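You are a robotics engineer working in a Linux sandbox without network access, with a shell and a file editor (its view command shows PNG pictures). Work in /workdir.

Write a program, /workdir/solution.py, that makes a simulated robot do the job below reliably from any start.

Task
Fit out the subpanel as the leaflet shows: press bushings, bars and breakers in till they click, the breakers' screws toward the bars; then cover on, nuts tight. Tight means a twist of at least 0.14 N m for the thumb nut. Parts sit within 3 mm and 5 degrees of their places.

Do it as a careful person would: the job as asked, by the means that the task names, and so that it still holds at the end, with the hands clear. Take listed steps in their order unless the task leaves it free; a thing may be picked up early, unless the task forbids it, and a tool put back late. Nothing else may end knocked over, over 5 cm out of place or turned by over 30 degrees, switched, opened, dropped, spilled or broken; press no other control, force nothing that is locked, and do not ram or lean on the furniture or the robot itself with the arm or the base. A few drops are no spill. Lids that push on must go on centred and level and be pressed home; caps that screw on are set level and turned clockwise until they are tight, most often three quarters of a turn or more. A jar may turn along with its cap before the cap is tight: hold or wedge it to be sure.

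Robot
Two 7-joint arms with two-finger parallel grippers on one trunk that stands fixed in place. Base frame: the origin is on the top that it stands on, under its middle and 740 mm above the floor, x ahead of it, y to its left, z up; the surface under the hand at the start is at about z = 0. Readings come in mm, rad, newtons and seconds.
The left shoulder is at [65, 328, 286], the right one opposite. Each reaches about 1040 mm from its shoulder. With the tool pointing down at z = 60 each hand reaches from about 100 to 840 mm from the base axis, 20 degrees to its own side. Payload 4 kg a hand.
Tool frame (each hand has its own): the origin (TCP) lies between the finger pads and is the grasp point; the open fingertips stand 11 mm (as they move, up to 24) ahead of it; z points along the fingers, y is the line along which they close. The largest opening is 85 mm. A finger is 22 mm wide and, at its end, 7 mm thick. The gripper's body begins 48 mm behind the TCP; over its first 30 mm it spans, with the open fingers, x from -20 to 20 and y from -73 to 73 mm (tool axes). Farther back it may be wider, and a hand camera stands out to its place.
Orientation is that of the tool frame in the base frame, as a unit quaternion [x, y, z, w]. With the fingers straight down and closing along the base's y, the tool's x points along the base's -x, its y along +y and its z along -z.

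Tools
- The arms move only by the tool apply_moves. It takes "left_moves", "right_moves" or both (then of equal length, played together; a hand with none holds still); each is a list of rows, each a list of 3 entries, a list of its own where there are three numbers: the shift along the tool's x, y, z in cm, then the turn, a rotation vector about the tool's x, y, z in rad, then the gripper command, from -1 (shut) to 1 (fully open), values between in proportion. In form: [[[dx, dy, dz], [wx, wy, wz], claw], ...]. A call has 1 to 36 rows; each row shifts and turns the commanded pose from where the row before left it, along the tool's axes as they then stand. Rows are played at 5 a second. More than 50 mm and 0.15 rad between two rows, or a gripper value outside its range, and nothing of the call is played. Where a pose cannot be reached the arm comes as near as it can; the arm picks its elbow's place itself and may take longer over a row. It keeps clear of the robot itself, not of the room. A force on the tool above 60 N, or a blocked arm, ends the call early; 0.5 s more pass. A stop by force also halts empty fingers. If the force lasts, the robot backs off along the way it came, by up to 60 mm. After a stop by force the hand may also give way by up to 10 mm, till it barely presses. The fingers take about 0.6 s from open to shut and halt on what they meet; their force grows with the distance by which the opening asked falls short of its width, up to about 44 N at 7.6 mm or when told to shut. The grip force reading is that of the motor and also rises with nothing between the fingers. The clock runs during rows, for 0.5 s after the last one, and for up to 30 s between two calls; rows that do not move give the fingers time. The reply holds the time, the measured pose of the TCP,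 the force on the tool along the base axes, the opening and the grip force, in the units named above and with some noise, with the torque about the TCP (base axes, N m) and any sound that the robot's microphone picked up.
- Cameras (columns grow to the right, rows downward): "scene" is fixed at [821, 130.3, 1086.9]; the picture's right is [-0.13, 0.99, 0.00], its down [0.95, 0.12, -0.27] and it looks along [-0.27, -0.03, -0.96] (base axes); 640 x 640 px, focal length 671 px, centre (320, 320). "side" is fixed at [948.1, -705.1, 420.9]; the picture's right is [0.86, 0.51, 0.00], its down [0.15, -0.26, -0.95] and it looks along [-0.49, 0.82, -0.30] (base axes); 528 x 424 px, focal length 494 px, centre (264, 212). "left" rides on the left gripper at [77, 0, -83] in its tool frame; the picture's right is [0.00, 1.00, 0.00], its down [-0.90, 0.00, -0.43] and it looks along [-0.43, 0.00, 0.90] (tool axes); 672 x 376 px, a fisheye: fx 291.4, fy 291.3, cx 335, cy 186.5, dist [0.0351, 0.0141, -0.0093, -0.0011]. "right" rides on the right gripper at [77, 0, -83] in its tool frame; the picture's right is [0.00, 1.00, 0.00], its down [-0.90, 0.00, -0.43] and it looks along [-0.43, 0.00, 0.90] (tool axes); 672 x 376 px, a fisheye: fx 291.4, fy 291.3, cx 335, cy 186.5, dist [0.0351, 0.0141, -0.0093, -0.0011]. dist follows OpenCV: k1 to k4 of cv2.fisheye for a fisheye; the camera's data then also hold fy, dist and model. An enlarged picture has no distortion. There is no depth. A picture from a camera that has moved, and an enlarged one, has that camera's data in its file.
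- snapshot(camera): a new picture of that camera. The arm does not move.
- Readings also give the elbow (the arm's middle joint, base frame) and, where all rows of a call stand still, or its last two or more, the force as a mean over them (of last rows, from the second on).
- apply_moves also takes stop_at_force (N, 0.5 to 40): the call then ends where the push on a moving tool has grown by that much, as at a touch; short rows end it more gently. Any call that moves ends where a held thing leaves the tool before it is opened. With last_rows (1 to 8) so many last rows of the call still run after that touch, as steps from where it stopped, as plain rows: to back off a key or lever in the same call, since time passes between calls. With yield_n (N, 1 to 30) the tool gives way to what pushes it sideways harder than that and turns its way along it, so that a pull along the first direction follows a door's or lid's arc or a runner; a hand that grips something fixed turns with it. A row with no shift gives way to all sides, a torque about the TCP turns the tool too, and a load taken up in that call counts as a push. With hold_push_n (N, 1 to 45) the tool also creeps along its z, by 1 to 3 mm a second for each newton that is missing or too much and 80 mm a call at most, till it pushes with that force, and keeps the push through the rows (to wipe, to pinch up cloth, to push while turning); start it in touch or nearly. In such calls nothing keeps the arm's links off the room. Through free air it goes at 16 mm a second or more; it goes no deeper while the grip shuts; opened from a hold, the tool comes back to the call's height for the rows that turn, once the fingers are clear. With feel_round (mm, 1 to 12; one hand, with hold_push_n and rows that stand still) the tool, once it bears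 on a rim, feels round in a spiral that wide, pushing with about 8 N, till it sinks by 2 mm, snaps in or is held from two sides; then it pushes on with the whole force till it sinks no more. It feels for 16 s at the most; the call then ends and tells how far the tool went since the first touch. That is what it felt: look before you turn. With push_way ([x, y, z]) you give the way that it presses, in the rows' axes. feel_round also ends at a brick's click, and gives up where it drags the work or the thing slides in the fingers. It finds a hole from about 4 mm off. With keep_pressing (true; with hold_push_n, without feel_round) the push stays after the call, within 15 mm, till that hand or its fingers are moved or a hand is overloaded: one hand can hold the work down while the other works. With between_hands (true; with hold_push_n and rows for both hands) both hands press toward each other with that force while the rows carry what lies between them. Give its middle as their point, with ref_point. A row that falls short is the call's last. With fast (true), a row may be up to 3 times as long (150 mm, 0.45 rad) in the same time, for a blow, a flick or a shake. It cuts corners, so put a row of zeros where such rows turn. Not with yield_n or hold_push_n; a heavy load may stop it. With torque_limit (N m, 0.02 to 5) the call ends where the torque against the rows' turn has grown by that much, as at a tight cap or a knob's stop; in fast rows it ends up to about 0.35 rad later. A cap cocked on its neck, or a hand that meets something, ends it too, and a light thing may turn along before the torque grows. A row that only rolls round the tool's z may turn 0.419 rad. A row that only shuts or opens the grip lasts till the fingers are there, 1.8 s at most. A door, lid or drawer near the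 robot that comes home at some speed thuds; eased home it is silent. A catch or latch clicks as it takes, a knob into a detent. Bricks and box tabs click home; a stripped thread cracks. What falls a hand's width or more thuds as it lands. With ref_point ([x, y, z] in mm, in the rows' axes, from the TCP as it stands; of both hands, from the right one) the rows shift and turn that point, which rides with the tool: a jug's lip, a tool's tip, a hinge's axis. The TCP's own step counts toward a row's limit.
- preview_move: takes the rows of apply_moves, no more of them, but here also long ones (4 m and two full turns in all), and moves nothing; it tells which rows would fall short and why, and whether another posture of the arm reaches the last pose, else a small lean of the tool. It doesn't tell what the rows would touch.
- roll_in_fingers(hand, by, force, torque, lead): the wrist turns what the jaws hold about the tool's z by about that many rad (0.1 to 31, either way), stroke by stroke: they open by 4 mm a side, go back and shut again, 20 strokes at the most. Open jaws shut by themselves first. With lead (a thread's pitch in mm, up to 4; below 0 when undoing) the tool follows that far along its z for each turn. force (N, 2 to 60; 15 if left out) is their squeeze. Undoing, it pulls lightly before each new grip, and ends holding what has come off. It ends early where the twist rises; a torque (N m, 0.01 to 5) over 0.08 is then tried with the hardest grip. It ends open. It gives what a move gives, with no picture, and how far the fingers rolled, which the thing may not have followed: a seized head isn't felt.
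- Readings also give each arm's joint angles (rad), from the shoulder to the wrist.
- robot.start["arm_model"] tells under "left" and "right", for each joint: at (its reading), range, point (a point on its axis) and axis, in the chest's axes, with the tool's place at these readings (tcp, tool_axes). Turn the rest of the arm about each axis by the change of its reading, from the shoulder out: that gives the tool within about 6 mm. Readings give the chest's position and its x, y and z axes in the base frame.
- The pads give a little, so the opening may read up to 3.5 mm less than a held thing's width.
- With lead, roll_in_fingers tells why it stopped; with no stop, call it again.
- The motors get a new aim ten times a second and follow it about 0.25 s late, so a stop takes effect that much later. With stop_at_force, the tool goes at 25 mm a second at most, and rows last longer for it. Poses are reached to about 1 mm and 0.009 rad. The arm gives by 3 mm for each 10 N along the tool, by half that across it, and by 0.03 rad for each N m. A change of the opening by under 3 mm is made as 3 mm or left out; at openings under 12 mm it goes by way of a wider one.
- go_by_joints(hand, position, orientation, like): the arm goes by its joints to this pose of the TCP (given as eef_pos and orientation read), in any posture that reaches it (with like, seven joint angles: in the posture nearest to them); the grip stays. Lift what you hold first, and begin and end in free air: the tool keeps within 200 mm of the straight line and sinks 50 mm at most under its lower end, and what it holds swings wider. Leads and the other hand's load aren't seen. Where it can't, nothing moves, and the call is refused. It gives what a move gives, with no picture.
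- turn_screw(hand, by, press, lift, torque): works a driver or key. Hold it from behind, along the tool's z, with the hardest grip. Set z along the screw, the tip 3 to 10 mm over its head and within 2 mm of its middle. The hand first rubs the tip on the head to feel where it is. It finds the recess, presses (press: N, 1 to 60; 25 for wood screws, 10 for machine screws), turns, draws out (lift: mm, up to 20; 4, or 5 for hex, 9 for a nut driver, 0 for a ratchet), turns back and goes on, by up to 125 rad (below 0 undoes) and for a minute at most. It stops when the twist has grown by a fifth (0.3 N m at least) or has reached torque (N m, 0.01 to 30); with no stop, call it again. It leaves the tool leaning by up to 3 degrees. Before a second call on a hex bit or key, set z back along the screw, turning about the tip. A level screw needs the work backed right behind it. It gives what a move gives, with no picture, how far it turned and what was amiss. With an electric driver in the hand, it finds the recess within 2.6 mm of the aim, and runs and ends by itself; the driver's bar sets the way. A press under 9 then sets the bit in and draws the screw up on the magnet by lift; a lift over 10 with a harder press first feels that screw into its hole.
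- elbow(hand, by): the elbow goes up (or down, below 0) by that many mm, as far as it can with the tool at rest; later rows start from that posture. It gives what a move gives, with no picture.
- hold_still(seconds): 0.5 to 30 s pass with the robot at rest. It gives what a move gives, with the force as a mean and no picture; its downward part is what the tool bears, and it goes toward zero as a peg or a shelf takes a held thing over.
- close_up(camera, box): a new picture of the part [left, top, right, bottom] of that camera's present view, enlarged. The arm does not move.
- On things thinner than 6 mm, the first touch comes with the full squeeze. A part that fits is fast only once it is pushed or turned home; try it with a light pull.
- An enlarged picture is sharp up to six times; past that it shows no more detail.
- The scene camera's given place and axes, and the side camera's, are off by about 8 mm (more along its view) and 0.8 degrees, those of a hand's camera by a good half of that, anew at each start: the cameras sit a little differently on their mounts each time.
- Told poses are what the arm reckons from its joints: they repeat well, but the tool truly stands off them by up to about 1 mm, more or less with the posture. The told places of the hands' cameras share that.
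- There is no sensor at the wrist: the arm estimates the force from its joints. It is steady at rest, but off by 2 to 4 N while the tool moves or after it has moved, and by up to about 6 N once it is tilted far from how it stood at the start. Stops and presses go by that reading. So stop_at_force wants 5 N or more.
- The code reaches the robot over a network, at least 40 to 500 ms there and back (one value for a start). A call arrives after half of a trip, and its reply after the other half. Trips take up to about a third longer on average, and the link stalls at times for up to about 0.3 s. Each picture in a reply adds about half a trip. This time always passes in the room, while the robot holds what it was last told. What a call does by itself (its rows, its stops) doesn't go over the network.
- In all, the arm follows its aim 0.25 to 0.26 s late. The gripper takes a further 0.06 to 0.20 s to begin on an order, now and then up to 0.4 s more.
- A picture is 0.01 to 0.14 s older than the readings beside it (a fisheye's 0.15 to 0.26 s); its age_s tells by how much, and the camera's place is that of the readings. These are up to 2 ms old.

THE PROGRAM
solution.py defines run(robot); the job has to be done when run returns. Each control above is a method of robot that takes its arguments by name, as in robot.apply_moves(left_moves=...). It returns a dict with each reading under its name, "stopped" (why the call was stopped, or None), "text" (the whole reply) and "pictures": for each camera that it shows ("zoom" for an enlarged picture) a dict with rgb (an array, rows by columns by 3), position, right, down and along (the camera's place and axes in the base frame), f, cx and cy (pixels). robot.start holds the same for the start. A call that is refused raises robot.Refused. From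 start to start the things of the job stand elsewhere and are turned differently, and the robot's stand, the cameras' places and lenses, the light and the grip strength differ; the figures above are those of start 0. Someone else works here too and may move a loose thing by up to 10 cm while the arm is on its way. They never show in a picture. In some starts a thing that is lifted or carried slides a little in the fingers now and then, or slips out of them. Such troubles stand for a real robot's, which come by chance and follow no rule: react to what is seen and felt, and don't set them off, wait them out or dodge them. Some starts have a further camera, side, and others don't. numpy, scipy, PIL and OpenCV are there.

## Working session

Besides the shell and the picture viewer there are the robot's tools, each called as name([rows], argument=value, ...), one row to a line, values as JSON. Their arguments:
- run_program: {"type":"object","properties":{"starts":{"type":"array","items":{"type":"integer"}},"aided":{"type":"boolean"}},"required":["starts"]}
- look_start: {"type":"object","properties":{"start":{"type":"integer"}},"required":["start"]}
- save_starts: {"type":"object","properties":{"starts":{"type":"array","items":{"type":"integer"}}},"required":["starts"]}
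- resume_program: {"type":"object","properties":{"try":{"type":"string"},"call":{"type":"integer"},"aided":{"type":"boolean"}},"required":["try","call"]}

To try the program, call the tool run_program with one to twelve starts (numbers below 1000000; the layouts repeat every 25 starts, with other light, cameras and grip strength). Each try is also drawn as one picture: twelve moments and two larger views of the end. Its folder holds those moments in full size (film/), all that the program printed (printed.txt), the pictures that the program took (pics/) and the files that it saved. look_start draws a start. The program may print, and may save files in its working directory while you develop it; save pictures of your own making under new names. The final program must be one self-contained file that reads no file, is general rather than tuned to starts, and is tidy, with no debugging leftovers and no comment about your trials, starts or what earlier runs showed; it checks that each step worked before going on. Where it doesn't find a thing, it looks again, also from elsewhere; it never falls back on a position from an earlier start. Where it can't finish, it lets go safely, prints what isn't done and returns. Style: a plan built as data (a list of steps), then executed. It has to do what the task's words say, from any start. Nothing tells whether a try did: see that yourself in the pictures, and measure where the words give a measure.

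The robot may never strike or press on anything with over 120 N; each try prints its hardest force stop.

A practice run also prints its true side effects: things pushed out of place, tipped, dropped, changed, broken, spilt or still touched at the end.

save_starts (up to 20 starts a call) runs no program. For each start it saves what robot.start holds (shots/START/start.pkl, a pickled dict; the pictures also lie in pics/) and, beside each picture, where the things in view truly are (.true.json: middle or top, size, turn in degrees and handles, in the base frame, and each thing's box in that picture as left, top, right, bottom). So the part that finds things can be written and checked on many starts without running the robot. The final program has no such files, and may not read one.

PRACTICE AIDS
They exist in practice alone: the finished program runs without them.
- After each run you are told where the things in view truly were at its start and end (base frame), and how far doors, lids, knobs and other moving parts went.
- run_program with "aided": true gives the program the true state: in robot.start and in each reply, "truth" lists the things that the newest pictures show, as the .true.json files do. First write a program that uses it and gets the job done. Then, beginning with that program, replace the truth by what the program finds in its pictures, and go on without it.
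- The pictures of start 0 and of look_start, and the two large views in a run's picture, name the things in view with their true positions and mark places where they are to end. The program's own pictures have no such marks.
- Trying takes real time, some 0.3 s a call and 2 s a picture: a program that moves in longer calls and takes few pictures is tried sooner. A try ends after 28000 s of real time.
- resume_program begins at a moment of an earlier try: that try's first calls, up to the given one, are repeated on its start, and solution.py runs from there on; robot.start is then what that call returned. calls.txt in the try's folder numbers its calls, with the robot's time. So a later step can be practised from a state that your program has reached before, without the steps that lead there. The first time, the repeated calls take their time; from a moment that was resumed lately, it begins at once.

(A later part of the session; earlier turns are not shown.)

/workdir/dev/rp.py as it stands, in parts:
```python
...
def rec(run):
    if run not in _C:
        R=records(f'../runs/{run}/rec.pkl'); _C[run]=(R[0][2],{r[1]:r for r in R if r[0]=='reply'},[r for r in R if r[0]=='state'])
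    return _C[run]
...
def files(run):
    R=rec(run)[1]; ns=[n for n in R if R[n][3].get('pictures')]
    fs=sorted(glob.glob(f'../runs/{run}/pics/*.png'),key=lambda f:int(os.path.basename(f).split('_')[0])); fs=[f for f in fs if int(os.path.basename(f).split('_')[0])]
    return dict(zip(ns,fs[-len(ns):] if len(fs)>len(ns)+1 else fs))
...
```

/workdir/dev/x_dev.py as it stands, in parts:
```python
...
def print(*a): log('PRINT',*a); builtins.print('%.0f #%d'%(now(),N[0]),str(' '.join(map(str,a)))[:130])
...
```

```bash
cd /workdir/dev; cat rp.py; sed -n 108,250p src/d_arms.py
```

```text
"""Replays recorded moments: job=at(run,n,name) gives a Job whose robot answers with the recorded replies from call n+1."""
from lib import *
import lib
np.set_printoptions(precision=1)
_C={}
def rec(run):
    if run not in _C:
        R=records(f'../runs/{run}/rec.pkl'); _C[run]=(R[0][2],{r[1]:r for r in R if r[0]=='reply'},[r for r in R if r[0]=='state'])
    return _C[run]
@lru_cache(None)
def files(run):
    R=rec(run)[1]; ns=[n for n in R if R[n][3].get('pictures')]
    fs=sorted(glob.glob(f'../runs/{run}/pics/*.png'),key=lambda f:int(os.path.basename(f).split('_')[0])); fs=[f for f in fs if int(os.path.basename(f).split('_')[0])]
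    return dict(zip(ns,fs[-len(ns):] if len(fs)>len(ns)+1 else fs))
def reply(run,n):
    x=dict(rec(run)[1][n][3]); x['pictures']={c:dict(p,rgb=np.array(Image.open(files(run)[n]).convert('RGB'))) for c,p in x.get('pictures',{}).items()}
    return x
class Replay:
    class Refused(Exception): pass
    def __init__(s,run,n): s.run,s.n,s.start=run,n,rec(run)[0]
    def __getattr__(s,name):
        def f(**k):
            s.n+=1; assert rec(s.run)[1][s.n][2]==name,(name,s.n); return reply(s.run,s.n)
        return f
def moments(run,name): return [r[1] for r in rec(run)[2] if r[2]==name]
def at(run,n,name):
    _,_,_,args,s=[r for r in rec(run)[2] if r[1]==n and r[2]==name][-1]; j=Job(Replay(run,n)); W=j.world
    W.loose=[Part(KINDS[k],f,c) for k,f,c in s['loose']]; W.ghosts=[Part(NUT,pose(g-NUT.shape.middle)) for g in s['ghosts']]; W.seats=[(KINDS[k],f) for k,f in s['seats']]; W.panel,W.bench=s['panel'],s['bench']
    j.cameras.mounts.update(s['mounts']); j.held={h:Grip(KINDS[k],f,w,st) for h,(k,f,w,st) in s['held'].items()}
    j.step=next((p for p in PLAN if p.name==s['step']),None); j.failures=list(s['failures']); j.rig.asked=dict(s['asked']); j.rig.reading=s['reading']
    W.leads=[Part(KINDS[k],f,c) for k,f,c in s.get('leads',[])]; W.lifted={KINDS[k] for k in s.get('lifted',[])}; j.rig.clicks=s.get('clicks',0)
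    j.args=[Part(KINDS[a[1]],a[2],a[3]) if isinstance(a,tuple) and a[0]=='lead' else W.loose[a[1]] if isinstance(a,tuple) and a[0]=='part' else KINDS[a[1]] if isinstance(a,tuple) and a[0]=='kind' else a for a in args]
    ov=lambda k:View('scene',reply(run,k)['pictures']['scene'],j.cameras.mounts)
    if s.get('overview'): W.overview=ov(s['overview'])
    for k,m,fs in s.get('before',[]): W.before={KINDS[k]:(ov(m),[Part(KINDS[k],f) for f in fs])}; W.change=differences(W.before[KINDS[k]][0],W.overview)
    look=j.cameras.look; j.views=[]
    j.cameras.look=lambda *a:(j.views.append(look(*a)),j.views[-1])[1]
    return j
def diff(a,b): v=as_six(inverse(a)@b); return '%s %s'%(v[:3],v[3:]/DEG)
                           turn(share * swing) @ start[:3, :3] @ turn(share * twist * Z)))
    return frames + (line(ends[1], goal) if ends[1][2, 3] > goal[2, 3] else [])


class Trouble(Exception):
    """A step did not go as it should; it may work when tried afresh."""


class Rig:
    """The robot's calls, in frames and millimetres.  `aims` are the frames that the tools were last sent to."""

    def __init__(self, robot):
        self.robot, self.reading = robot, robot.start
        self.arms = {hand: Arm(robot.start, hand) for hand in HANDS}
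        self.asked, self.clicks = {hand: 85.0 for hand in HANDS}, 0
        self.aims = {hand: self.tool(hand) for hand in HANDS}

    def call(self, name, **arguments):
        try:
            reply = getattr(self.robot, name)(**arguments)
        except self.robot.Refused as refusal:
            raise Trouble(f"{name} was refused: {refusal}") from None
        self.clicks += "snap" in reply["text"].partition("heard")[2]
        if "left_eef_pos" in reply:
            self.reading = reply
            if name != "elbow" and "hand" in arguments:
                self.aims[arguments["hand"]] = self.tool(arguments["hand"])
        return reply

    def tool(self, hand):
        axes = Rotation.from_quat(self.reading[f"{hand}_orientation"]).as_matrix()
        return pose(self.reading[f"{hand}_eef_pos"], axes)

    def joints(self, hand):
        return np.array(self.reading[f"{hand}_joint angles"])

    def width(self, hand):
        return self.reading[f"{hand}_grip_width"]

    def force(self, hand):
        return np.array(self.reading[f"{hand}_contact_force"])

    def blocks(self, hand):
        points = self.arms[hand].links(self.joints(hand))
        links = [np.r_[point, [LINK_RADIUS] * 3, np.eye(3).ravel()] for point in points]
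        return np.r_[hand_shape(round(self.width(hand))).blocks(self.tool(hand)), links]

    def play(self, hand, frames, opening=None, **options):
        """Moves the tool through the frames; gives the last reply."""
        if opening is not None:
            self.asked[hand] = float(np.clip(opening, 0, 85))
        before, rows = self.aims[hand], []
        for frame in frames:
            step = inverse(before) @ frame
            rows.append([list(step[:3, 3] / 10), list(turn_of(step)), self.asked[hand] / 42.5 - 1])
            before = frame
        for first in range(0, len(rows), 36):
            reply = self.call("apply_moves", **{f"{hand}_moves": rows[first:first + 36]}, **options)
            if reply["stopped"]:
                break
        self.aims[hand] = self.tool(hand) if reply["stopped"] else before
        return reply

    def go(self, hand, goal, opening=None, step=ROW_MM, **options):
        return self.play(hand, line(self.aims[hand], goal, step), opening, **options)

    def grip(self, hand, opening):
        return self.play(hand, [self.aims[hand]], opening)

    def push(self, hand, force, **options):
        """Presses straight down; the arm gives, so its aim then lies deeper than the tool."""
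        aim = self.aims[hand]
        reply = self.play(hand, [aim] * 4, hold_push_n=force, push_way=list(-aim[2, :3]), **options)
        self.aims[hand] = shifted(self.tool(hand), -Z * max(0.0, self.force(hand)[2]) / STIFFNESS)
        return reply

    def by_joints(self, hand, goal, like):
        return self.call("go_by_joints", hand=hand, position=list(goal[:3, 3]), like=list(like),
                         orientation=list(Rotation.from_matrix(goal[:3, :3]).as_quat()))

    def route(self, hand, goal, body, obstacles):
        """The cheapest free way to the goal, as stretches between which the elbow is raised."""
        arm, start = self.arms[hand], self.aims[hand]
        at_ends = distances(np.r_[body(start), body(goal)], obstacles).min() - 2
        ways = [arc(start, goal, arm.shoulder, *options)
                for options in product((0, 190, 260, 350), (0, 90), (False, True))]
        for margin, frames in product((25, 14, 7), sorted(ways, key=len)):
            angles, stretches = self.joints(hand), [[]]
            checked = (frame for ends in zip([start] + frames, frames) for frame in line(*ends, margin))
            if any(distances(body(frame), obstacles).min() < min(margin, at_ends) for frame in checked):
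                continue
            for before, frame in zip([start] + frames, frames):
                after = arm.follow(angles, frame)
                if (after is None or arm.slack(after) < 0.04 or abs(after[2] * np.sin(after[1])) > 0.5
                        or arm.room(after, obstacles) < 0):
                    angles = arm.follow(angles, before, True, 14)
                    after = None if angles is None else arm.follow(angles, frame)
                    stretches.append([])
                if after is None or arm.slack(after) < 0.03 or arm.room(after, obstacles) < 0:
                    break
                angles = after
                stretches[-1].append(frame)
            else:
                return stretches
        return None

    def travel(self, hand, goal, body, obstacles, opening=None):
        """Takes a free way to the goal; failing that, the arm changes its posture high above the bench."""
        stretches = self.route(hand, goal, body, obstacles)
        if stretches is None:
            start, high = (raised(frame, HIGH + 30) for frame in (self.tool(hand), goal))
            like = self.arms[hand].posture(high)
            if like is None:
                raise Trouble(f"the {hand} hand has no free way")
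            self.sure(self.go(hand, start))
            self.sure(self.by_joints(hand, high, like))
            stretches = self.route(hand, goal, body, obstacles)
            if stretches is None:
                raise Trouble(f"the {hand} hand has no free way down")
        for number, frames in enumerate(stretches):
            if number:
                self.call("elbow", hand=hand, by=300)
            if frames:
                self.sure(self.play(hand, frames, opening))
        self.settle(hand, goal, 2.0)

    def settle(self, hand, goal, within=0.5):
        """Lets the tool come to rest at the goal, and corrects what it still stands off."""
        for attempt in range(4):
            distance, angle = gap(self.tool(hand), goal)
            if max(distance, 80 * angle) < within * (1 + attempt / 3):
                return
            if attempt:
                self.aims[hand] = self.tool(hand)
            self.sure(self.go(hand, goal))
        if gap(self.tool(hand), goal)[0] > within + 2:
            self.aims[hand] = self.tool(hand)
            raise Trouble(f"the {hand} hand does not reach its aim")

    @staticmethod
    def sure(reply):
        if reply["stopped"]:
            raise Trouble(reply["stopped"])
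```

```bash
cd /workdir/dev; head -40 ../runs/024_start25/log.txt | grep -v '^  #' | cut -c1-200; grep -v '^  #' ../runs/024_start25/log.txt | sed -n 1,45p | cut -c1-200; cat > t61.py <<'EOF'
from rp import *
run='024_start25'
R=rec(run)[1]
for n in (158,160,176,178):
    pass
for n in R:
    if 150<n<190 and R[n][3].get('pictures'):
        t=[x for x in R[n][3].get('truth',[]) if 'neutral' in str(x)]
        print(n,R[n][2],files(run)[n],t)
EOF
python t61.py
```

```text
align left 3 [  6.4  -0.   -0.1  -3.6 -11.8   0.3] [436.5  50.7  13.4]
align right 3 [-1.4 -7.2 10.6  3.4  0.1 14.2] [433.7  48.8  14.2]
=== bushing 1 at 81 s, #38, real 167
@38 survey cpu33 missing ['neutral bar']
      new cover [ 454. -202.   36.] up[ 0  0 10] yaw90 s0.76
      new tray [307. 493.  13.] up[ 0  0 10] yaw90 s0.66
      new 60 A b [393. 355.  47.] up[ 0  0 10] yaw-0 s0.76
      new 15 A b [392. 220.  47.] up[ 0  0 10] yaw-0 s0.80
      new 15 A b [518. 329.  47.] up[ 0  0 10] yaw-0 s0.79
      new 15 A b [517. 274.  47.] up[ 0  0 10] yaw0 s0.78
      new 20 A b [501. 466.  12.] up[10  0  0] yaw61 s0.70
      new 20 A b [289. 310.  19.] up[10 -1 -2] yaw90 s0.62
      new 30 A b [517. 219.  47.] up[ 0  0 10] yaw-0 s0.62
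      new ground [651. 369.  21.] up[ 0 10 -1] yaw127 s0.80
      new bushin [ 626. -119.   22.] up[ 0  0 10] yaw2 s0.76
      new bushin [620. -40.  22.] up[ 0  0 10] yaw-1 s0.74
align left 3 [  6.4  -0.   -0.1  -3.6 -11.8   0.3] [436.5  50.7  13.4]
align right 3 [-1.4 -7.2 10.6  3.4  0.1 14.2] [433.7  48.8  14.2]
=== bushing 1 at 81 s, #38, real 167
@38 survey cpu33 missing ['neutral bar']
      new cover [ 454. -202.   36.] up[ 0  0 10] yaw90 s0.76
      new tray [307. 493.  13.] up[ 0  0 10] yaw90 s0.66
      new 60 A b [393. 355.  47.] up[ 0  0 10] yaw-0 s0.76
      new 15 A b [392. 220.  47.] up[ 0  0 10] yaw-0 s0.80
      new 15 A b [518. 329.  47.] up[ 0  0 10] yaw-0 s0.79
      new 15 A b [517. 274.  47.] up[ 0  0 10] yaw0 s0.78
      new 20 A b [501. 466.  12.] up[10  0  0] yaw61 s0.70
      new 20 A b [289. 310.  19.] up[10 -1 -2] yaw90 s0.62
      new 30 A b [517. 219.  47.] up[ 0  0 10] yaw-0 s0.62
      new ground [651. 369.  21.] up[ 0 10 -1] yaw127 s0.80
      new bushin [ 626. -119.   22.] up[ 0  0 10] yaw2 s0.76
      new bushin [620. -40.  22.] up[ 0  0 10] yaw-1 s0.74
      new bushin [610.   8.  22.] up[ 0  0 10] yaw-3 s0.69
      new nut [611. 175.  20.] up[ 0  0 10] yaw0 s0.70
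      new nut [603.  77.  20.] up[ 0  0 10] yaw-5 s0.62
      new leafle [187. -23. 134.] up[0 8 5] yaw-2 s0.51
@47 changes cpu0 
@49 discover cpu4 lead neutra [615. 253.  27.] up[ 0  9 -5] yaw-1 s0.54 -> neutra [614. 258.  29.] up[  1   0 -10] yaw-1 s0.67*
@47 hunt cpu4 neutral bar:0
@50 retake cpu0 None
@50 next_pick cpu3 left w28 tilt0 cost4.7 bushin [610.   8.  22.] up[ 0  0 10] yaw-3 s0.69
@53 inspect cpu0 bushin [612.  10.  22.] up[ 0  0 10] yaw-2 s0.79 moved [ 2.1 -2.1 -0.1] [-0.  -0.   1.1]
@61 examine cpu0 s0.64 bushing [-0.4  0.1 -0.5] [-1.1 -0.1 -0. ]
@62 measure_panel cpu1 [ 0.  -1.4 -0.1] [-0.3 -0.1  0.2]
@66 lower cpu0 1.2
@69 let_go cpu0 off [-0.6 -1.2 
=== bushing 2 at 163 s, #73, real 503
@75 survey cpu1 missing []
@82 hunt cpu0 
@82 retake cpu0 None
@82 next_pick cpu1 right w28 tilt0 cost3.6 bushin [ 626. -119.   22.] up[ 0  0 10] yaw2 s0.76
@83 inspect cpu0 bushin [ 625. -115.   22.] up[ 0  0 10] yaw-1 s0.81 moved [3.4 0.4 0. ] [ 0.  -0.  -3.8]
@93 examine cpu1 s0.50 bushing [ 1.   1.5 -0. ] [ 0.7  0.1 -0. ]
@94 measure_panel cpu1 [-2.2  1.   0. ] [-0.3  0.1 -0.4]
@98 lower cpu0 1.5
@101 let_go cpu0 off [ 0.5 -0.4 
@105 in_place cpu0 True [0.4 0.  1.1] [ 0.1 -0.2 -0.1]
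=== bushing 3 at 218 s, #111, real 663
@114 survey cpu1 missing []
@120 hunt cpu0 
@120 retake cpu0 None
152 snapshot ../runs/024_start25/pics/178_scene.png [{'name': 'neutral terminal bar', 'centre': [610.0, 255.0, 25.0], 'size': [84.0, 14.0, 21.0], 'yaw': 90.0, 'tilt': 0, 'foot_top_z': [14.0, 35.0]}]
153 close_up ../runs/024_start25/pics/179_zoom.png [{'name': 'neutral terminal bar', 'centre': [610.0, 255.0, 25.0], 'size': [84.0, 14.0, 21.0], 'yaw': 90.0, 'tilt': 0, 'foot_top_z': [14.0, 35.0]}]
154 close_up ../runs/024_start25/pics/180_zoom.png [{'name': 'neutral terminal bar', 'centre': [610.0, 255.0, 25.0], 'size': [84.0, 14.0, 21.0], 'yaw': 90.0, 'tilt': 0, 'foot_top_z': [14.0, 35.0]}]
155 close_up ../runs/024_start25/pics/181_zoom.png [{'name': 'neutral terminal bar', 'centre': [610.0, 255.0, 25.0], 'size': [84.0, 14.0, 21.0], 'yaw': 90.0, 'tilt': 0, 'foot_top_z': [14.0, 35.0]}]
156 close_up ../runs/024_start25/pics/182_zoom.png [{'name': 'neutral terminal bar', 'centre': [610.0, 255.0, 25.0], 'size': [84.0, 14.0, 21.0], 'yaw': 90.0, 'tilt': 0, 'foot_top_z': [14.0, 35.0]}]
157 close_up ../runs/024_start25/pics/183_zoom.png [{'name': 'neutral terminal bar', 'centre': [610.0, 255.0, 25.0], 'size': [84.0, 14.0, 21.0], 'yaw': 90.0, 'tilt': 0, 'foot_top_z': [14.0, 35.0]}]
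160 close_up ../runs/024_start25/pics/187_zoom.png [{'name': 'neutral terminal bar', 'centre': [610.0, 255.0, 25.0], 'size': [84.0, 14.0, 21.0], 'yaw': 90.0, 'tilt': 0, 'foot_top_z': [14.0, 35.0]}]
176 close_up ../runs/024_start25/pics/205_zoom.png [{'name': 'neutral terminal bar', 'centre': [598.0, 105.0, 132.0], 'size': [84.0, 14.0, 21.0], 'yaw': 108.0, 'tilt': 93, 'foot_top_z': [89.0, 174.0]}]
178 close_up ../runs/024_start25/pics/207_zoom.png [{'name': 'neutral terminal bar', 'centre': [598.0, 105.0, 132.0], 'size': [84.0, 14.0, 21.0], 'yaw': 107.0, 'tilt': 93, 'foot_top_z': [89.0, 174.0]}]
```

```bash
cd /workdir/dev; cat mont.py | head -30; cat > t61.py <<'EOF'
from rp import *
run='024_start25'
R=rec(run)[1]
ims=[]
for n in (48,49,160,176,178):
    if n in files(run):
        print(n,R[n][2],files(run)[n]); im=Image.open(files(run)[n]).convert('RGB'); ims.append(im.resize((600,int(600*im.height/im.width))))
print([n for n in files(run) if 38<n<52])
W=Image.new('RGB',(1800,1200))
for i,im in enumerate(ims): W.paste(im,(600*(i%3),600*(i//3)))
W.save('a.png')
EOF
python t61.py
```

```text
import pickle, numpy as np, cv2
from PIL import Image
for g in range(0,25,6):
    ims=[]
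    for i in range(g,min(g+6,25)):
        s=pickle.load(open(f'shots/{i}/start.pkl','rb'))
        im=s['pictures']['scene']['rgb'].copy()
        cv2.putText(im,str(i),(10,620),0,1,(255,255,0),2)
        ims.append(im)
    while len(ims)<6: ims.append(np.zeros_like(ims[0]))
    Image.fromarray(np.vstack([np.hstack(ims[:3]),np.hstack(ims[3:])])).save(f'dev/m{g}.png')
for i in range(25):
    s=pickle.load(open(f'shots/{i}/start.pkl','rb'))
    print(i,list(s['pictures']),s['pictures']['scene']['position'],s['pictures']['scene']['along'],s['pictures']['scene']['f'],s['pictures']['scene']['rgb'].shape,s['left_eef_pos'],s['right_eef_pos'],s['chest position'])
160 close_up ../runs/024_start25/pics/187_zoom.png
176 close_up ../runs/024_start25/pics/205_zoom.png
178 close_up ../runs/024_start25/pics/207_zoom.png
[39, 40, 41, 42, 43, 44, 45, 46, 47, 50]
```

View /workdir/dev/a.png

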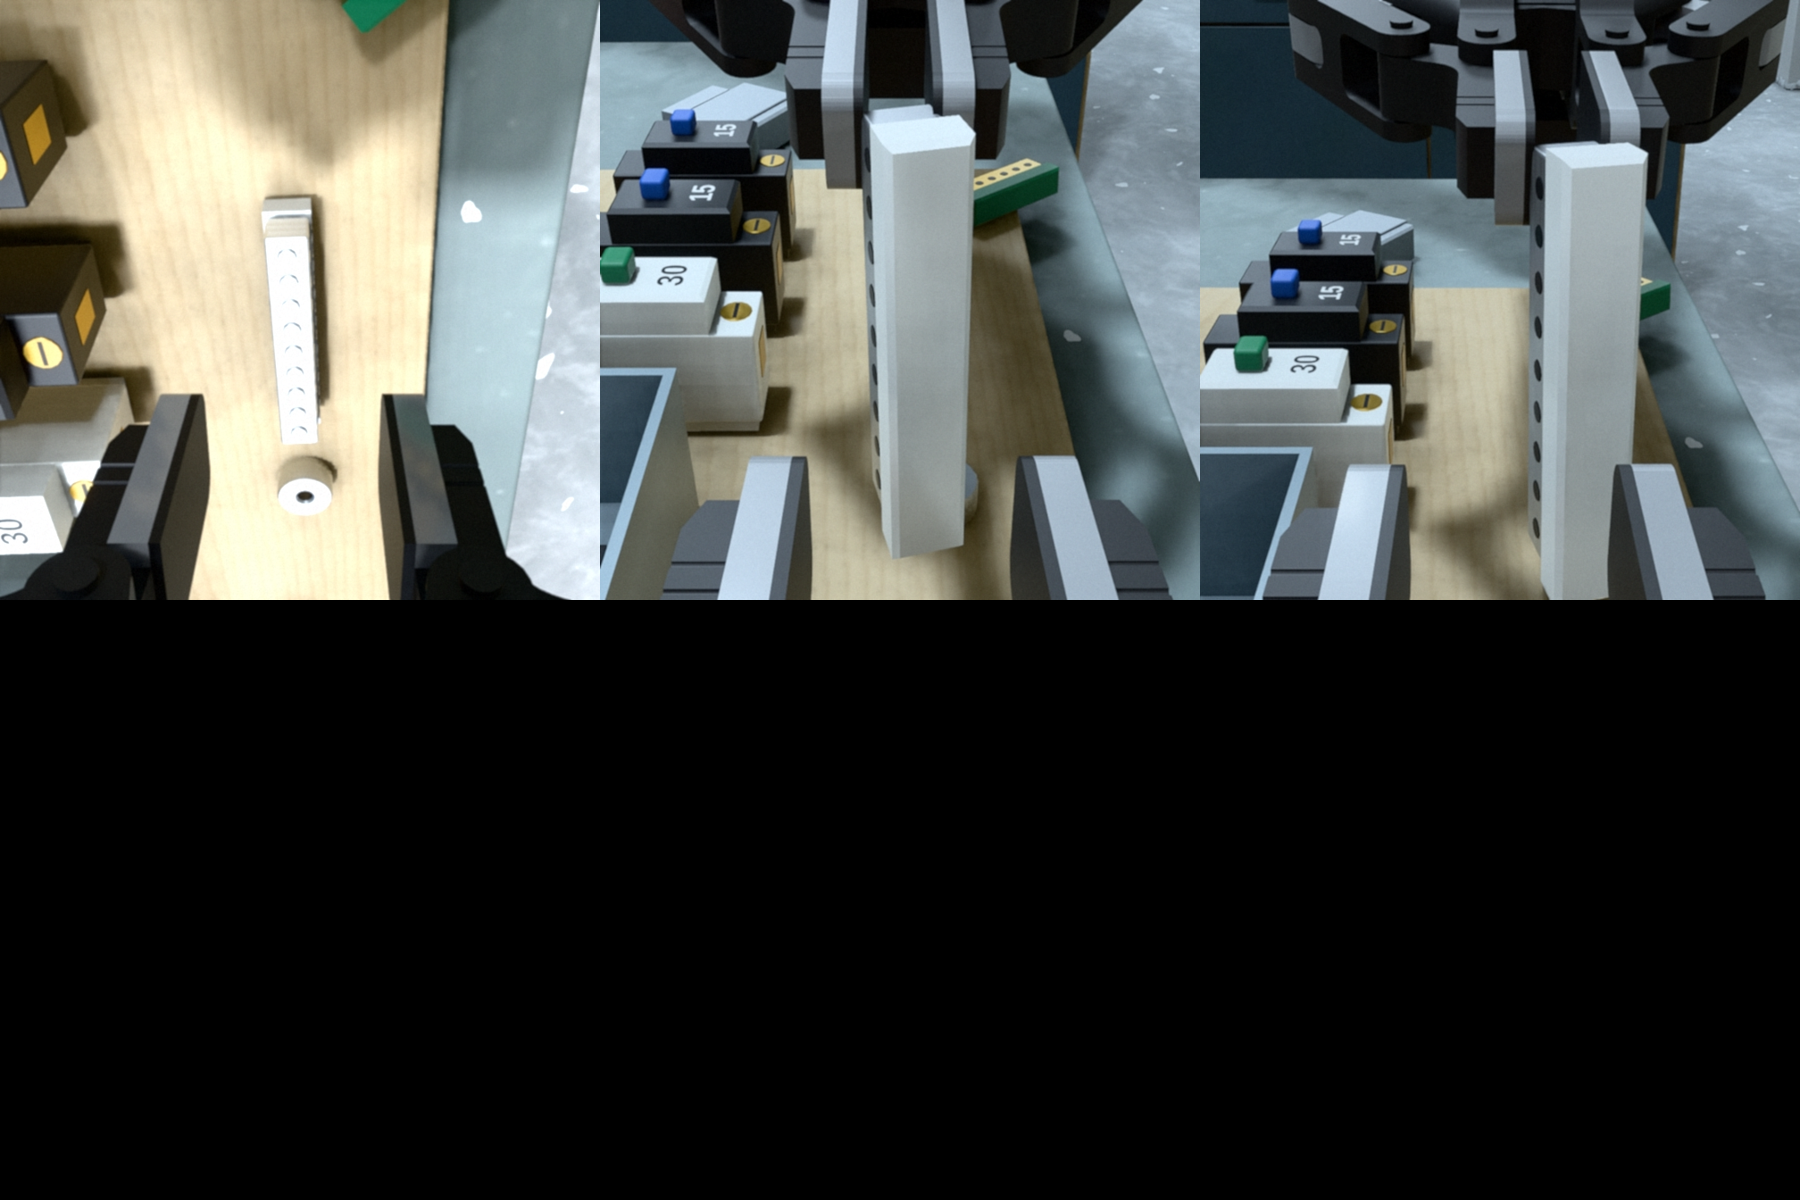

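```bash
cd /workdir/dev; cat src/f_finding.py; grep -n "def bar" -A28 src/b_shapes.py
```

```text
# ---------------------------------------------------------------- finding parts

HUES = {"red": (0, 0.5), "coral": (-33, 0.33), "orange": (-42, 0.45), "brass": (-75, 0.3),
        "green": (-152, 0.2), "blue": (132, 0.28)}
SHADES = {"black": (-3, -0.35), "grey": (-0.7, 0.2), "white": (0, 2), "silver": (-0.6, 2),
          "dull": (-3, -0.1)}
LEANS = [turn(16 * DEG * (np.cos(way) * X + np.sin(way) * Y)) for way in np.arange(8) * np.pi / 4]
FAMILIES = sorted({kind.shape: [other for other in KINDS.values() if other.shape is kind.shape]
                   for kind in KINDS.values()}.values(), key=lambda kinds: -kinds[0].shape.radius)


@dataclass(eq=False)
class Part:
    kind: Kind
    frame: np.ndarray
    score: float = 0.0

    @property
    def middle(self):
        return carry(self.frame, self.kind.shape.middle)

    @property
    def corners(self):
        return carry(self.frame, self.kind.shape.corners)

    @property
    def blocks(self):
        return self.kind.shape.blocks(self.frame)

    @property
    def screen(self):
        return self.kind.shape, self.frame, 0.5

    def distance(self, other):
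        return distances(self.blocks, other.blocks).min()

    def keep_face(self, earlier):
        """Takes a part that looks the same both ways up to lie as it was last known to."""
        if self.kind.reversible and self.frame[:3, 2] @ earlier.frame[:3, 2] < 0:
            self.frame = self.frame @ self.kind.flip

    def update(self, seen):
        seen.keep_face(self)
        self.kind, self.frame, self.score = seen.kind, seen.frame, seen.score

    def is_near(self, other, within):
        return np.linalg.norm(self.middle - other.middle) < within

    def lies_on(self, seat, within):
        """Whether the part stands as it would on the seat, and no farther off than this."""
        distance, angle = min((gap(self.frame @ same, seat) for same in self.kind.symmetries), key=lambda each: each[1])
        return distance < within and angle < (12 if self.kind.round else 5) * DEG


def likeness(colour, tones):
    """How well each tone matches the colour, from 0 to 1."""
    chroma = np.hypot(tones[:, 0], tones[:, 1])
    if colour in HUES:
        hue, least = HUES[colour]
        off = np.angle((tones[:, 0] + 1j * tones[:, 1]) * np.exp(-1j * hue * DEG))
        return np.exp(-(off / (30 * DEG)) ** 4) / (1 + (0.75 * least / (chroma + 1e-6)) ** 6)
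    low, high = SHADES[colour]
    off = np.maximum(0, np.maximum(low - tones[:, 2], tones[:, 2] - high))
    return np.exp(-(off / 0.4) ** 2) / (1 + (chroma / 0.25) ** 6)


def judged(kinds, frame, view, others):
    """A part of each of the kinds, which share one shape, scored by its edges and its colours.

    Where two kinds fit about equally well, neither counts fully.
    """
    shape = kinds[0].shape
    edges, count = agreement(shape, frame, view, others, 1.5 * shape.grain)
    edges *= min(1, 2.5 * count / (1 + len(shape.edges_seen_from(carry(inverse(frame), view.frame[:3, 3])))))
    labels, tones = patch_tones(view, shape, frame, others)
    scores = []
    for kind in kinds:
        score = edges
        for label, colour in kind.colours.items():
            found = np.sort(likeness(colour, tones[labels == label]))
            match = (found[len(found) // 3:].sum() + 0.25) / (len(found) - len(found) // 3 + 0.3)
            score *= 1 - (0.15 if label == "metal" else 0.6) * (1 - match)
        scores.append(score)
    doubt = 0.88 if sum(score > 0.9 * max(scores) for score in scores) > 1 else 1
    return [Part(kind, frame, score * doubt) for kind, score in zip(kinds, scores)]


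def find_panel(view):
    """The panel's rough frame in a picture of the whole bench."""
    shape, centre = PANEL.shape, np.array([450, 0, BOARD_TOP])
    peaks = search(view, shape, turned_about(shape, UPRIGHT, centre, 4 * DEG), pose(centre + Z * 25), 300, 3, 6)
    frames = [fit(shape, frame, view, (8, 6, 5, 4, 3, 3, 3), (30, 30, 0.1, 0.01, 0.01, 0.2)) for _, frame in peaks]
    return ranked(judged([PANEL], frame, view, [])[0] for frame in frames)[0].frame


def family(kind):
    return next(kinds for kinds in FAMILIES if kind in kinds)


def likeliest(parts, before, worth=lambda part: part.score):
    """The best of the parts, where one like the earlier sighting is given the benefit of the doubt."""
    return max(parts, key=lambda part: worth(part) * (1.2 if part.kind is before.kind else 1)
               * (1.1 if gap(part.frame, before.frame)[1] < 1 else 1))


def ranked(parts):
    return sorted(parts, key=lambda part: -part.score)


def distinct(parts, count):
    """The likeliest of the parts that lie in different places."""
    chosen = []
    for part in ranked(parts):
        if not any(part.is_near(other, 0.6 * part.kind.shape.radius) for other in chosen):
            chosen.append(part)
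    return chosen[:count]


def levelled(kind, frame):
    """The frame tipped into the nearest of the kind's rests."""
    up = max((frame[:3, :3] @ rest[2] for rest, _ in kind.rests), key=lambda way: way[2])
    if kind.round and abs(frame[2, 2]) < 0.7:
        up = unit(Z - frame[:3, 2] * frame[2, 2])
    middle = carry(frame, kind.shape.middle)
    return pose(middle, turn(swing_between(up, Z))) @ pose(-middle) @ frame


def clearance(kind, frame, floor):
    corners = carry(frame, kind.shape.corners)
    return (corners[:, 2] - floor(kind, corners)).min()


def grounded(kind, frame, view, floor):
    """The frame, slid along the line of sight until the thing rests on the floor."""
    sight = unit(carry(frame, kind.shape.middle) - view.frame[:3, 3])
    return shifted(frame, sight * clearance(kind, frame, floor) / -sight[2])


def polished(kinds, frame, view, floor, others, lean):
    """Parts of these kinds, fitted from the frame on; `lean` tells how freely they may tilt."""
    kind, shape, close = kinds[0], kinds[0].shape, view.camera in HANDS

    def fitted(start, reaches):
        rise = 8
        if not close or clearance(kind, start, floor) < 4:
            start, rise = grounded(kind, start, view, floor), 0.3
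        return fit(shape, start, view, np.multiply(reaches, shape.grain), (10, 10, rise, lean, lean, 0.2), others)

    frame, parts = fitted(fitted(frame, (4, 4, 3)), (3, 3, 2)), []
    if kind.reversible and frame[2, 2] < -0.3:
        frame = frame @ kind.flip
    for twin in [np.eye(4)] + [spin(Z * np.pi)] * ("metal" in kind.colours):
        parts += judged(kinds, fitted(frame @ twin, (2.5, 2, 1.5, 1.2)), view, others)
    for part in parts:
        part.score *= (1 - lean * (0.25 if close else 0.7)) * (0.85 if clearance(kind, part.frame, floor) > 4 else 1)
    return parts


def refined(kinds, rough, view, floor, others, reach=12):
    """Parts of these kinds that the view shows near a rough frame, the likeliest first."""
    kind, shape, close = kinds[0], kinds[0].shape, view.camera in HANDS
    middle, level = carry(rough, shape.middle), levelled(kind, rough)

    def starts(frame, tilts):
        yaws = (0,) if kind.round else np.array([-5, 0, 5]) * shape.grain / shape.radius
        turned = [pose(middle, tilt @ turn(Z * yaw)) @ pose(-middle) @ frame for tilt, yaw in product(tilts, yaws)]
        offsets = (-15, 0, 15) if close else (0,)
        guesses = [moved for guess in turned for moved in nearer_and_farther(view, shape, guess, offsets)]
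        return [found for _, found in search(view, shape, guesses, pose(middle), reach, 1.5 * shape.grain, 1)]

    trials = [(frame, 0.002) for frame in starts(level, [UPRIGHT]) + [level] * close]
    if kind.leans or gap(level, rough)[1] > 0.05:
        trials += [(frame, 0.15) for frame in starts(level, LEANS) + starts(rough, [UPRIGHT]) + [rough] * close]
    return ranked(part for frame, lean in trials for part in polished(kinds, frame, view, floor, others, lean))


def sightings(kinds, areas, floor, others, count):
    """Likely parts of these kinds, the likeliest first.  An area is a view, a frame on the board and a reach."""
    kind, shape, peaks = kinds[0], kinds[0].shape, []
    for view, centre, reach in areas:
        place = np.r_[centre[:2, 3], floor(kind, centre[:3, 3])]
        guesses = [frame for rest, span in kind.rests[:None if kind.leans else 1]
                   for frame in turned_about(shape, centre[:3, :3] @ rest, place, 6 * shape.grain / shape.radius, span)]
        plane = pose(carry(guesses[-1], shape.middle), centre[:3, :3])
        for score, frame in search(view, shape, guesses, plane, reach, 2 * shape.grain, count):
            peaks.append((score + max(part.score for part in judged(kinds, frame, view, others)), frame, view))
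    chosen = []
    for _, frame, view in sorted(peaks, key=lambda peak: -peak[0]):
        middle = carry(frame, shape.middle)
        near = sum(np.linalg.norm(carry(other, shape.middle) - middle) < 0.5 * shape.radius for other, _ in chosen)
        if len(chosen) < count and near < 2 + kind.leans:
            chosen.append((frame, view))
    return ranked(part for frame, view in chosen for part in refined(kinds, frame, view, floor, others))


def tumbled(kinds, windows, floor, others, count):
    """Parts of these kinds that lie in any way at all, the likeliest first.  A window is a view and a point."""
    kind, shape = kinds[0], kinds[0].shape
    peaks = [(score, frame, view) for view, centre in windows
             for score, frame in search_all_ways(view, shape, kind.round, centre)]
    fitted = []
    for _, frame, view in sorted(peaks, key=lambda peak: -peak[0])[:12 * count]:
        spread = (10, 10, 8 if view.camera in HANDS else 1, 0.2, 0.2, 0.2)
        frame = fit(shape, frame, view, np.multiply((0.14, 0.1, 0.07), shape.radius), spread, others)
        fitted.append((max(part.score for part in judged(kinds, frame, view, others)), frame, view))
    chosen = []
    for _, frame, view in sorted(fitted, key=lambda each: -each[0]):
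        if len(chosen) < count and all(gap(frame, other)[0] > 8 or gap(frame, other)[1] > 0.25 for other, _ in chosen):
            chosen.append((frame, view))
    starts = [(start, view) for frame, view in chosen
              for start in [grounded(kind, frame, view, floor)] + [frame] * (view.camera in HANDS)]
    return ranked(part for frame, view in starts for part in polished(kinds, frame, view, floor, others, 0.15))


def slid(shape, guesses, view, reach, count):
    """The guesses, slid across the line of sight to where they match best."""
    plane = pose(carry(guesses[0], shape.middle), view.frame[:3, :3] @ FINGERS_DOWN)
    return [frame for _, frame in search(view, shape, guesses, plane, reach, 0.8 * shape.grain ** 3, count)]


def in_fingers(expected, tool, pads, view, own):
    """The part as the view shows it between the pads, where it may have slid and swivelled."""
    kind, shape = expected.kind, expected.kind.shape
    angles = (0, -0.1, 0.1, -0.2, 0.2, -0.35, 0.35)
    side = 0.7 if own else 3
    spread = (5, side, 4, 0.02 * side, 0.15 if kind.leans and kind.small else 0.04, 0.02 * side)
    best = partial(best_fit, shape, view=view, reaches=(3, 3, 2, 2, 1.5, 1, 0.8), spread=spread,
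                   expected=expected.frame, axes=tool[:3, :3])
    guesses = [nudged(expected.frame, pads, np.r_[0 * Z, tool[:3, 1] * angle]) for angle in angles]
    guesses += [shifted(expected.frame, tool[:3, 2] * by) for by in (6, 12)]
    _, frame = best(guesses[:3] + [frame for guess in guesses for frame in slid(shape, [guess], view, 12, 2)])
    if kind.leans:
        _, frame = best([shifted(frame, tool[:3, 0] * by) for by in (0, -3, 3, -6, 6)])
    twins = [frame]
    if "metal" in kind.colours:
        twins.append(fit(shape, frame @ spin(Z * np.pi), view, (1.5, 1), spread, axes=tool[:3, :3]))
    return likeliest([part for twin in twins for part in judged(family(kind), twin, view, [])], expected)


def near_seat(kind, seat, view, others):
    """The part as the view shows it on or beside its seat."""
    starts = [seat] + slid(kind.shape, [seat], view, 12, 2)
    _, frame = best_fit(kind.shape, starts, view, (3, 3, 2, 2, 1.5, 1), (5, 5, 2, 0.05, 0.05, 0.05),
                        others=others, expected=seat)
    return judged([kind], frame, view, others)[0]
68:def bar_shape(half, screws, pitch):
69-    shape = Shape(2.0)
70-    shape.block(-half, half, -7, 7, 0, 9, below=1.2).block(2.4 - half, half - 2.4, -6.1, 6.1, 9, 20.6)
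71-    for x in (np.arange(screws) - (screws - 1) / 2) * pitch:
72-        shape.outline(circle(x, 0, 3, 21, 8))
73-        for side in (1, -1):
74-            shape.outline(circle(x, 14.5, 2, side * 6.2, 6)[:, [0, 2, 1]], side * Y)
75-    for side in (1, -1):
76-        shape.paint("body", (-half, side * 6.1, 9), (half, side * 6.1, 12), side * Y)
77-        shape.paint("body", (side * (half - 2.4), -6, 9), (side * (half - 2.4), 6, 20), side * X)
78-        shape.paint("body", (-half, side * 3.5, 20.6), (half, side * 6, 20.6), Z)
79-    return shape.paint_box("mark", (-half, -7, 0), (half, 7, 9)).done()
80-
81-
82-def painted_round(shape, radius, z0, z1):
83-    for way in (X, Y, -X, -Y):
84-        across = 0.4 * radius * np.cross(way, Z)
85-        shape.paint("body", radius * way - across + z0 * Z, radius * way + across + z1 * Z, way)
86-    return shape
87-
88-
89-def bushing_shape():
90-    shape = Shape().drum(0, 0, 10.6, 0, 5.8).drum(0, 0, 14.2, 5.8, 16, above=0.6).sink_top(1.6)
91-    shape.outline(circle(0, 0, 8.6, 16)).outline(circle(0, 0, 7, 14.4)).outline(circle(0, 0, 7, 0), -Z)
92-    shape.paint("body", (-15.4, -15.4, 16), (15.4, 15.4, 16), Z).paint("body", (-12.4, -12.4, 0), (12.4, 12.4, 0), -Z)
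93-    return painted_round(shape, 14.3, 6, 16).done()
94-
95-
96-def nut_shape():
--
204:def bar_clamps(half):
205-    clamps = [Clamp(Y, 12.2, (x, 0, 15), 4, True) for x in (0, -8, 8)]
206-    clamps += [Clamp(X, 2 * half, (0, 0, z), 4, cost=abs(z - 7) / 8) for z in (-7, -2, 7, 12, 16) if half < 38]
207-    clamps += [Clamp(X, 2 * half - 4.8, (0, 0, z), 4, cost=z / 7) for z in (21.5, 26, 30)]
208-    for x in (half - 9, 0, 9 - half):
209-        clamps += [Clamp(Z, 21, (x, 0, 10.5), 4), Clamp(Y, 14, (x, 0, 5), 4)]
210-    return clamps + [Clamp(Y, 12.2, (x, 0, 15), 4) for x in (half - 12, 12 - half)]
211-
212-
213-@dataclass(eq=False)
214-class Kind:
215-    """A sort of thing.
216-
217-    rests: the ways it comes to lie, the upright one first, each with the turn after which it repeats.
218-    turns: how many turns about its z leave it the same.  leans: whether it often lies tilted on something.
219-    reversible: whether it looks the same upside down.
220-    """
221-    name: str
222-    shape: Shape
223-    colours: dict
224-    rests: list
225-    count: int = 1
226-    clamps: list = field(default_factory=list)
227-    turns: int = 1
228-    leans: bool = False
229-    reversible: bool = False
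230-
231-    @property
232-    def small(self):
--
259:def bar(name, shape, body, base):
260-    return Kind(name, shape, {"body": body, "mark": base}, [(UPRIGHT, np.pi), (turn(X * 94 * DEG), FULL)], 1,
261-                bar_clamps(shape.high[0]), 2, True)
262-
263-
264-UPRIGHT, FULL = np.eye(3), 2 * np.pi
265-ROUND_RESTS = [(UPRIGHT, 0.01), (turn(X * np.pi), 0.01)] + [(turn(way * np.pi / 2), FULL) for way in (X, Y, -X, -Y)]
266-BENCH, BENCH_EDGES, PADS, SINGLE = bench_shape(), bench_edges(), pads_shape(), breaker_shape(1)
267-ROW, STUD = row_shape(), Shape(1.0).drum(0, 0, 2.5, 0, 10, foot=False).done()
268-PANEL = Kind("panel", panel_shape(), {"mark": "coral"}, [(UPRIGHT, FULL)])
269-KINDS = {kind.name: kind for kind in (
270-    Kind("bushing", bushing_shape(), {"body": "coral"}, ROUND_RESTS, 3,
271-         round_clamps(28, 11, 4, 16) + [Clamp(Y, 21, (0, 0, 2), 3)], 24),
272-    Kind("nut", nut_shape(), {"body": "silver"}, ROUND_RESTS, 2, nut_clamps(), 24, reversible=True),
273-    bar("neutral bar", bar_shape(42, 9, 8.5), "silver", "white"),
274-    bar("ground bar", bar_shape(28, 6, 8.0), "brass", "green"),
275-    breaker("60 A breaker", breaker_shape(2), "black", "orange", 1),
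276-    breaker("30 A breaker", SINGLE, "white", "green", 1),
277-    breaker("20 A breaker", SINGLE, "grey", "red", 2),
278-    breaker("15 A breaker", SINGLE, "black", "blue", 3),
279-    Kind("cover", cover_shape(), {"body": "grey"}, [(UPRIGHT, np.pi)], 1,
280-         [Clamp(Y, 12, (0, y, 11), 7.5, True) for y in (-56, 56)], 2, True),
281-    Kind("leaflet", leaflet_shape(), {"body": "white", "left": "dull", "right": "dull", "front": "dull"},
282-         [(turn(-Z * 0.3) @ turn(X * 57 * DEG), 0.6)]),
283-    Kind("tray", tray_shape(), {"body": "red"}, [(UPRIGHT, np.pi / 2)]))}
284-COVER, NUT, LEAFLET = KINDS["cover"], KINDS["nut"], KINDS["leaflet"]
```

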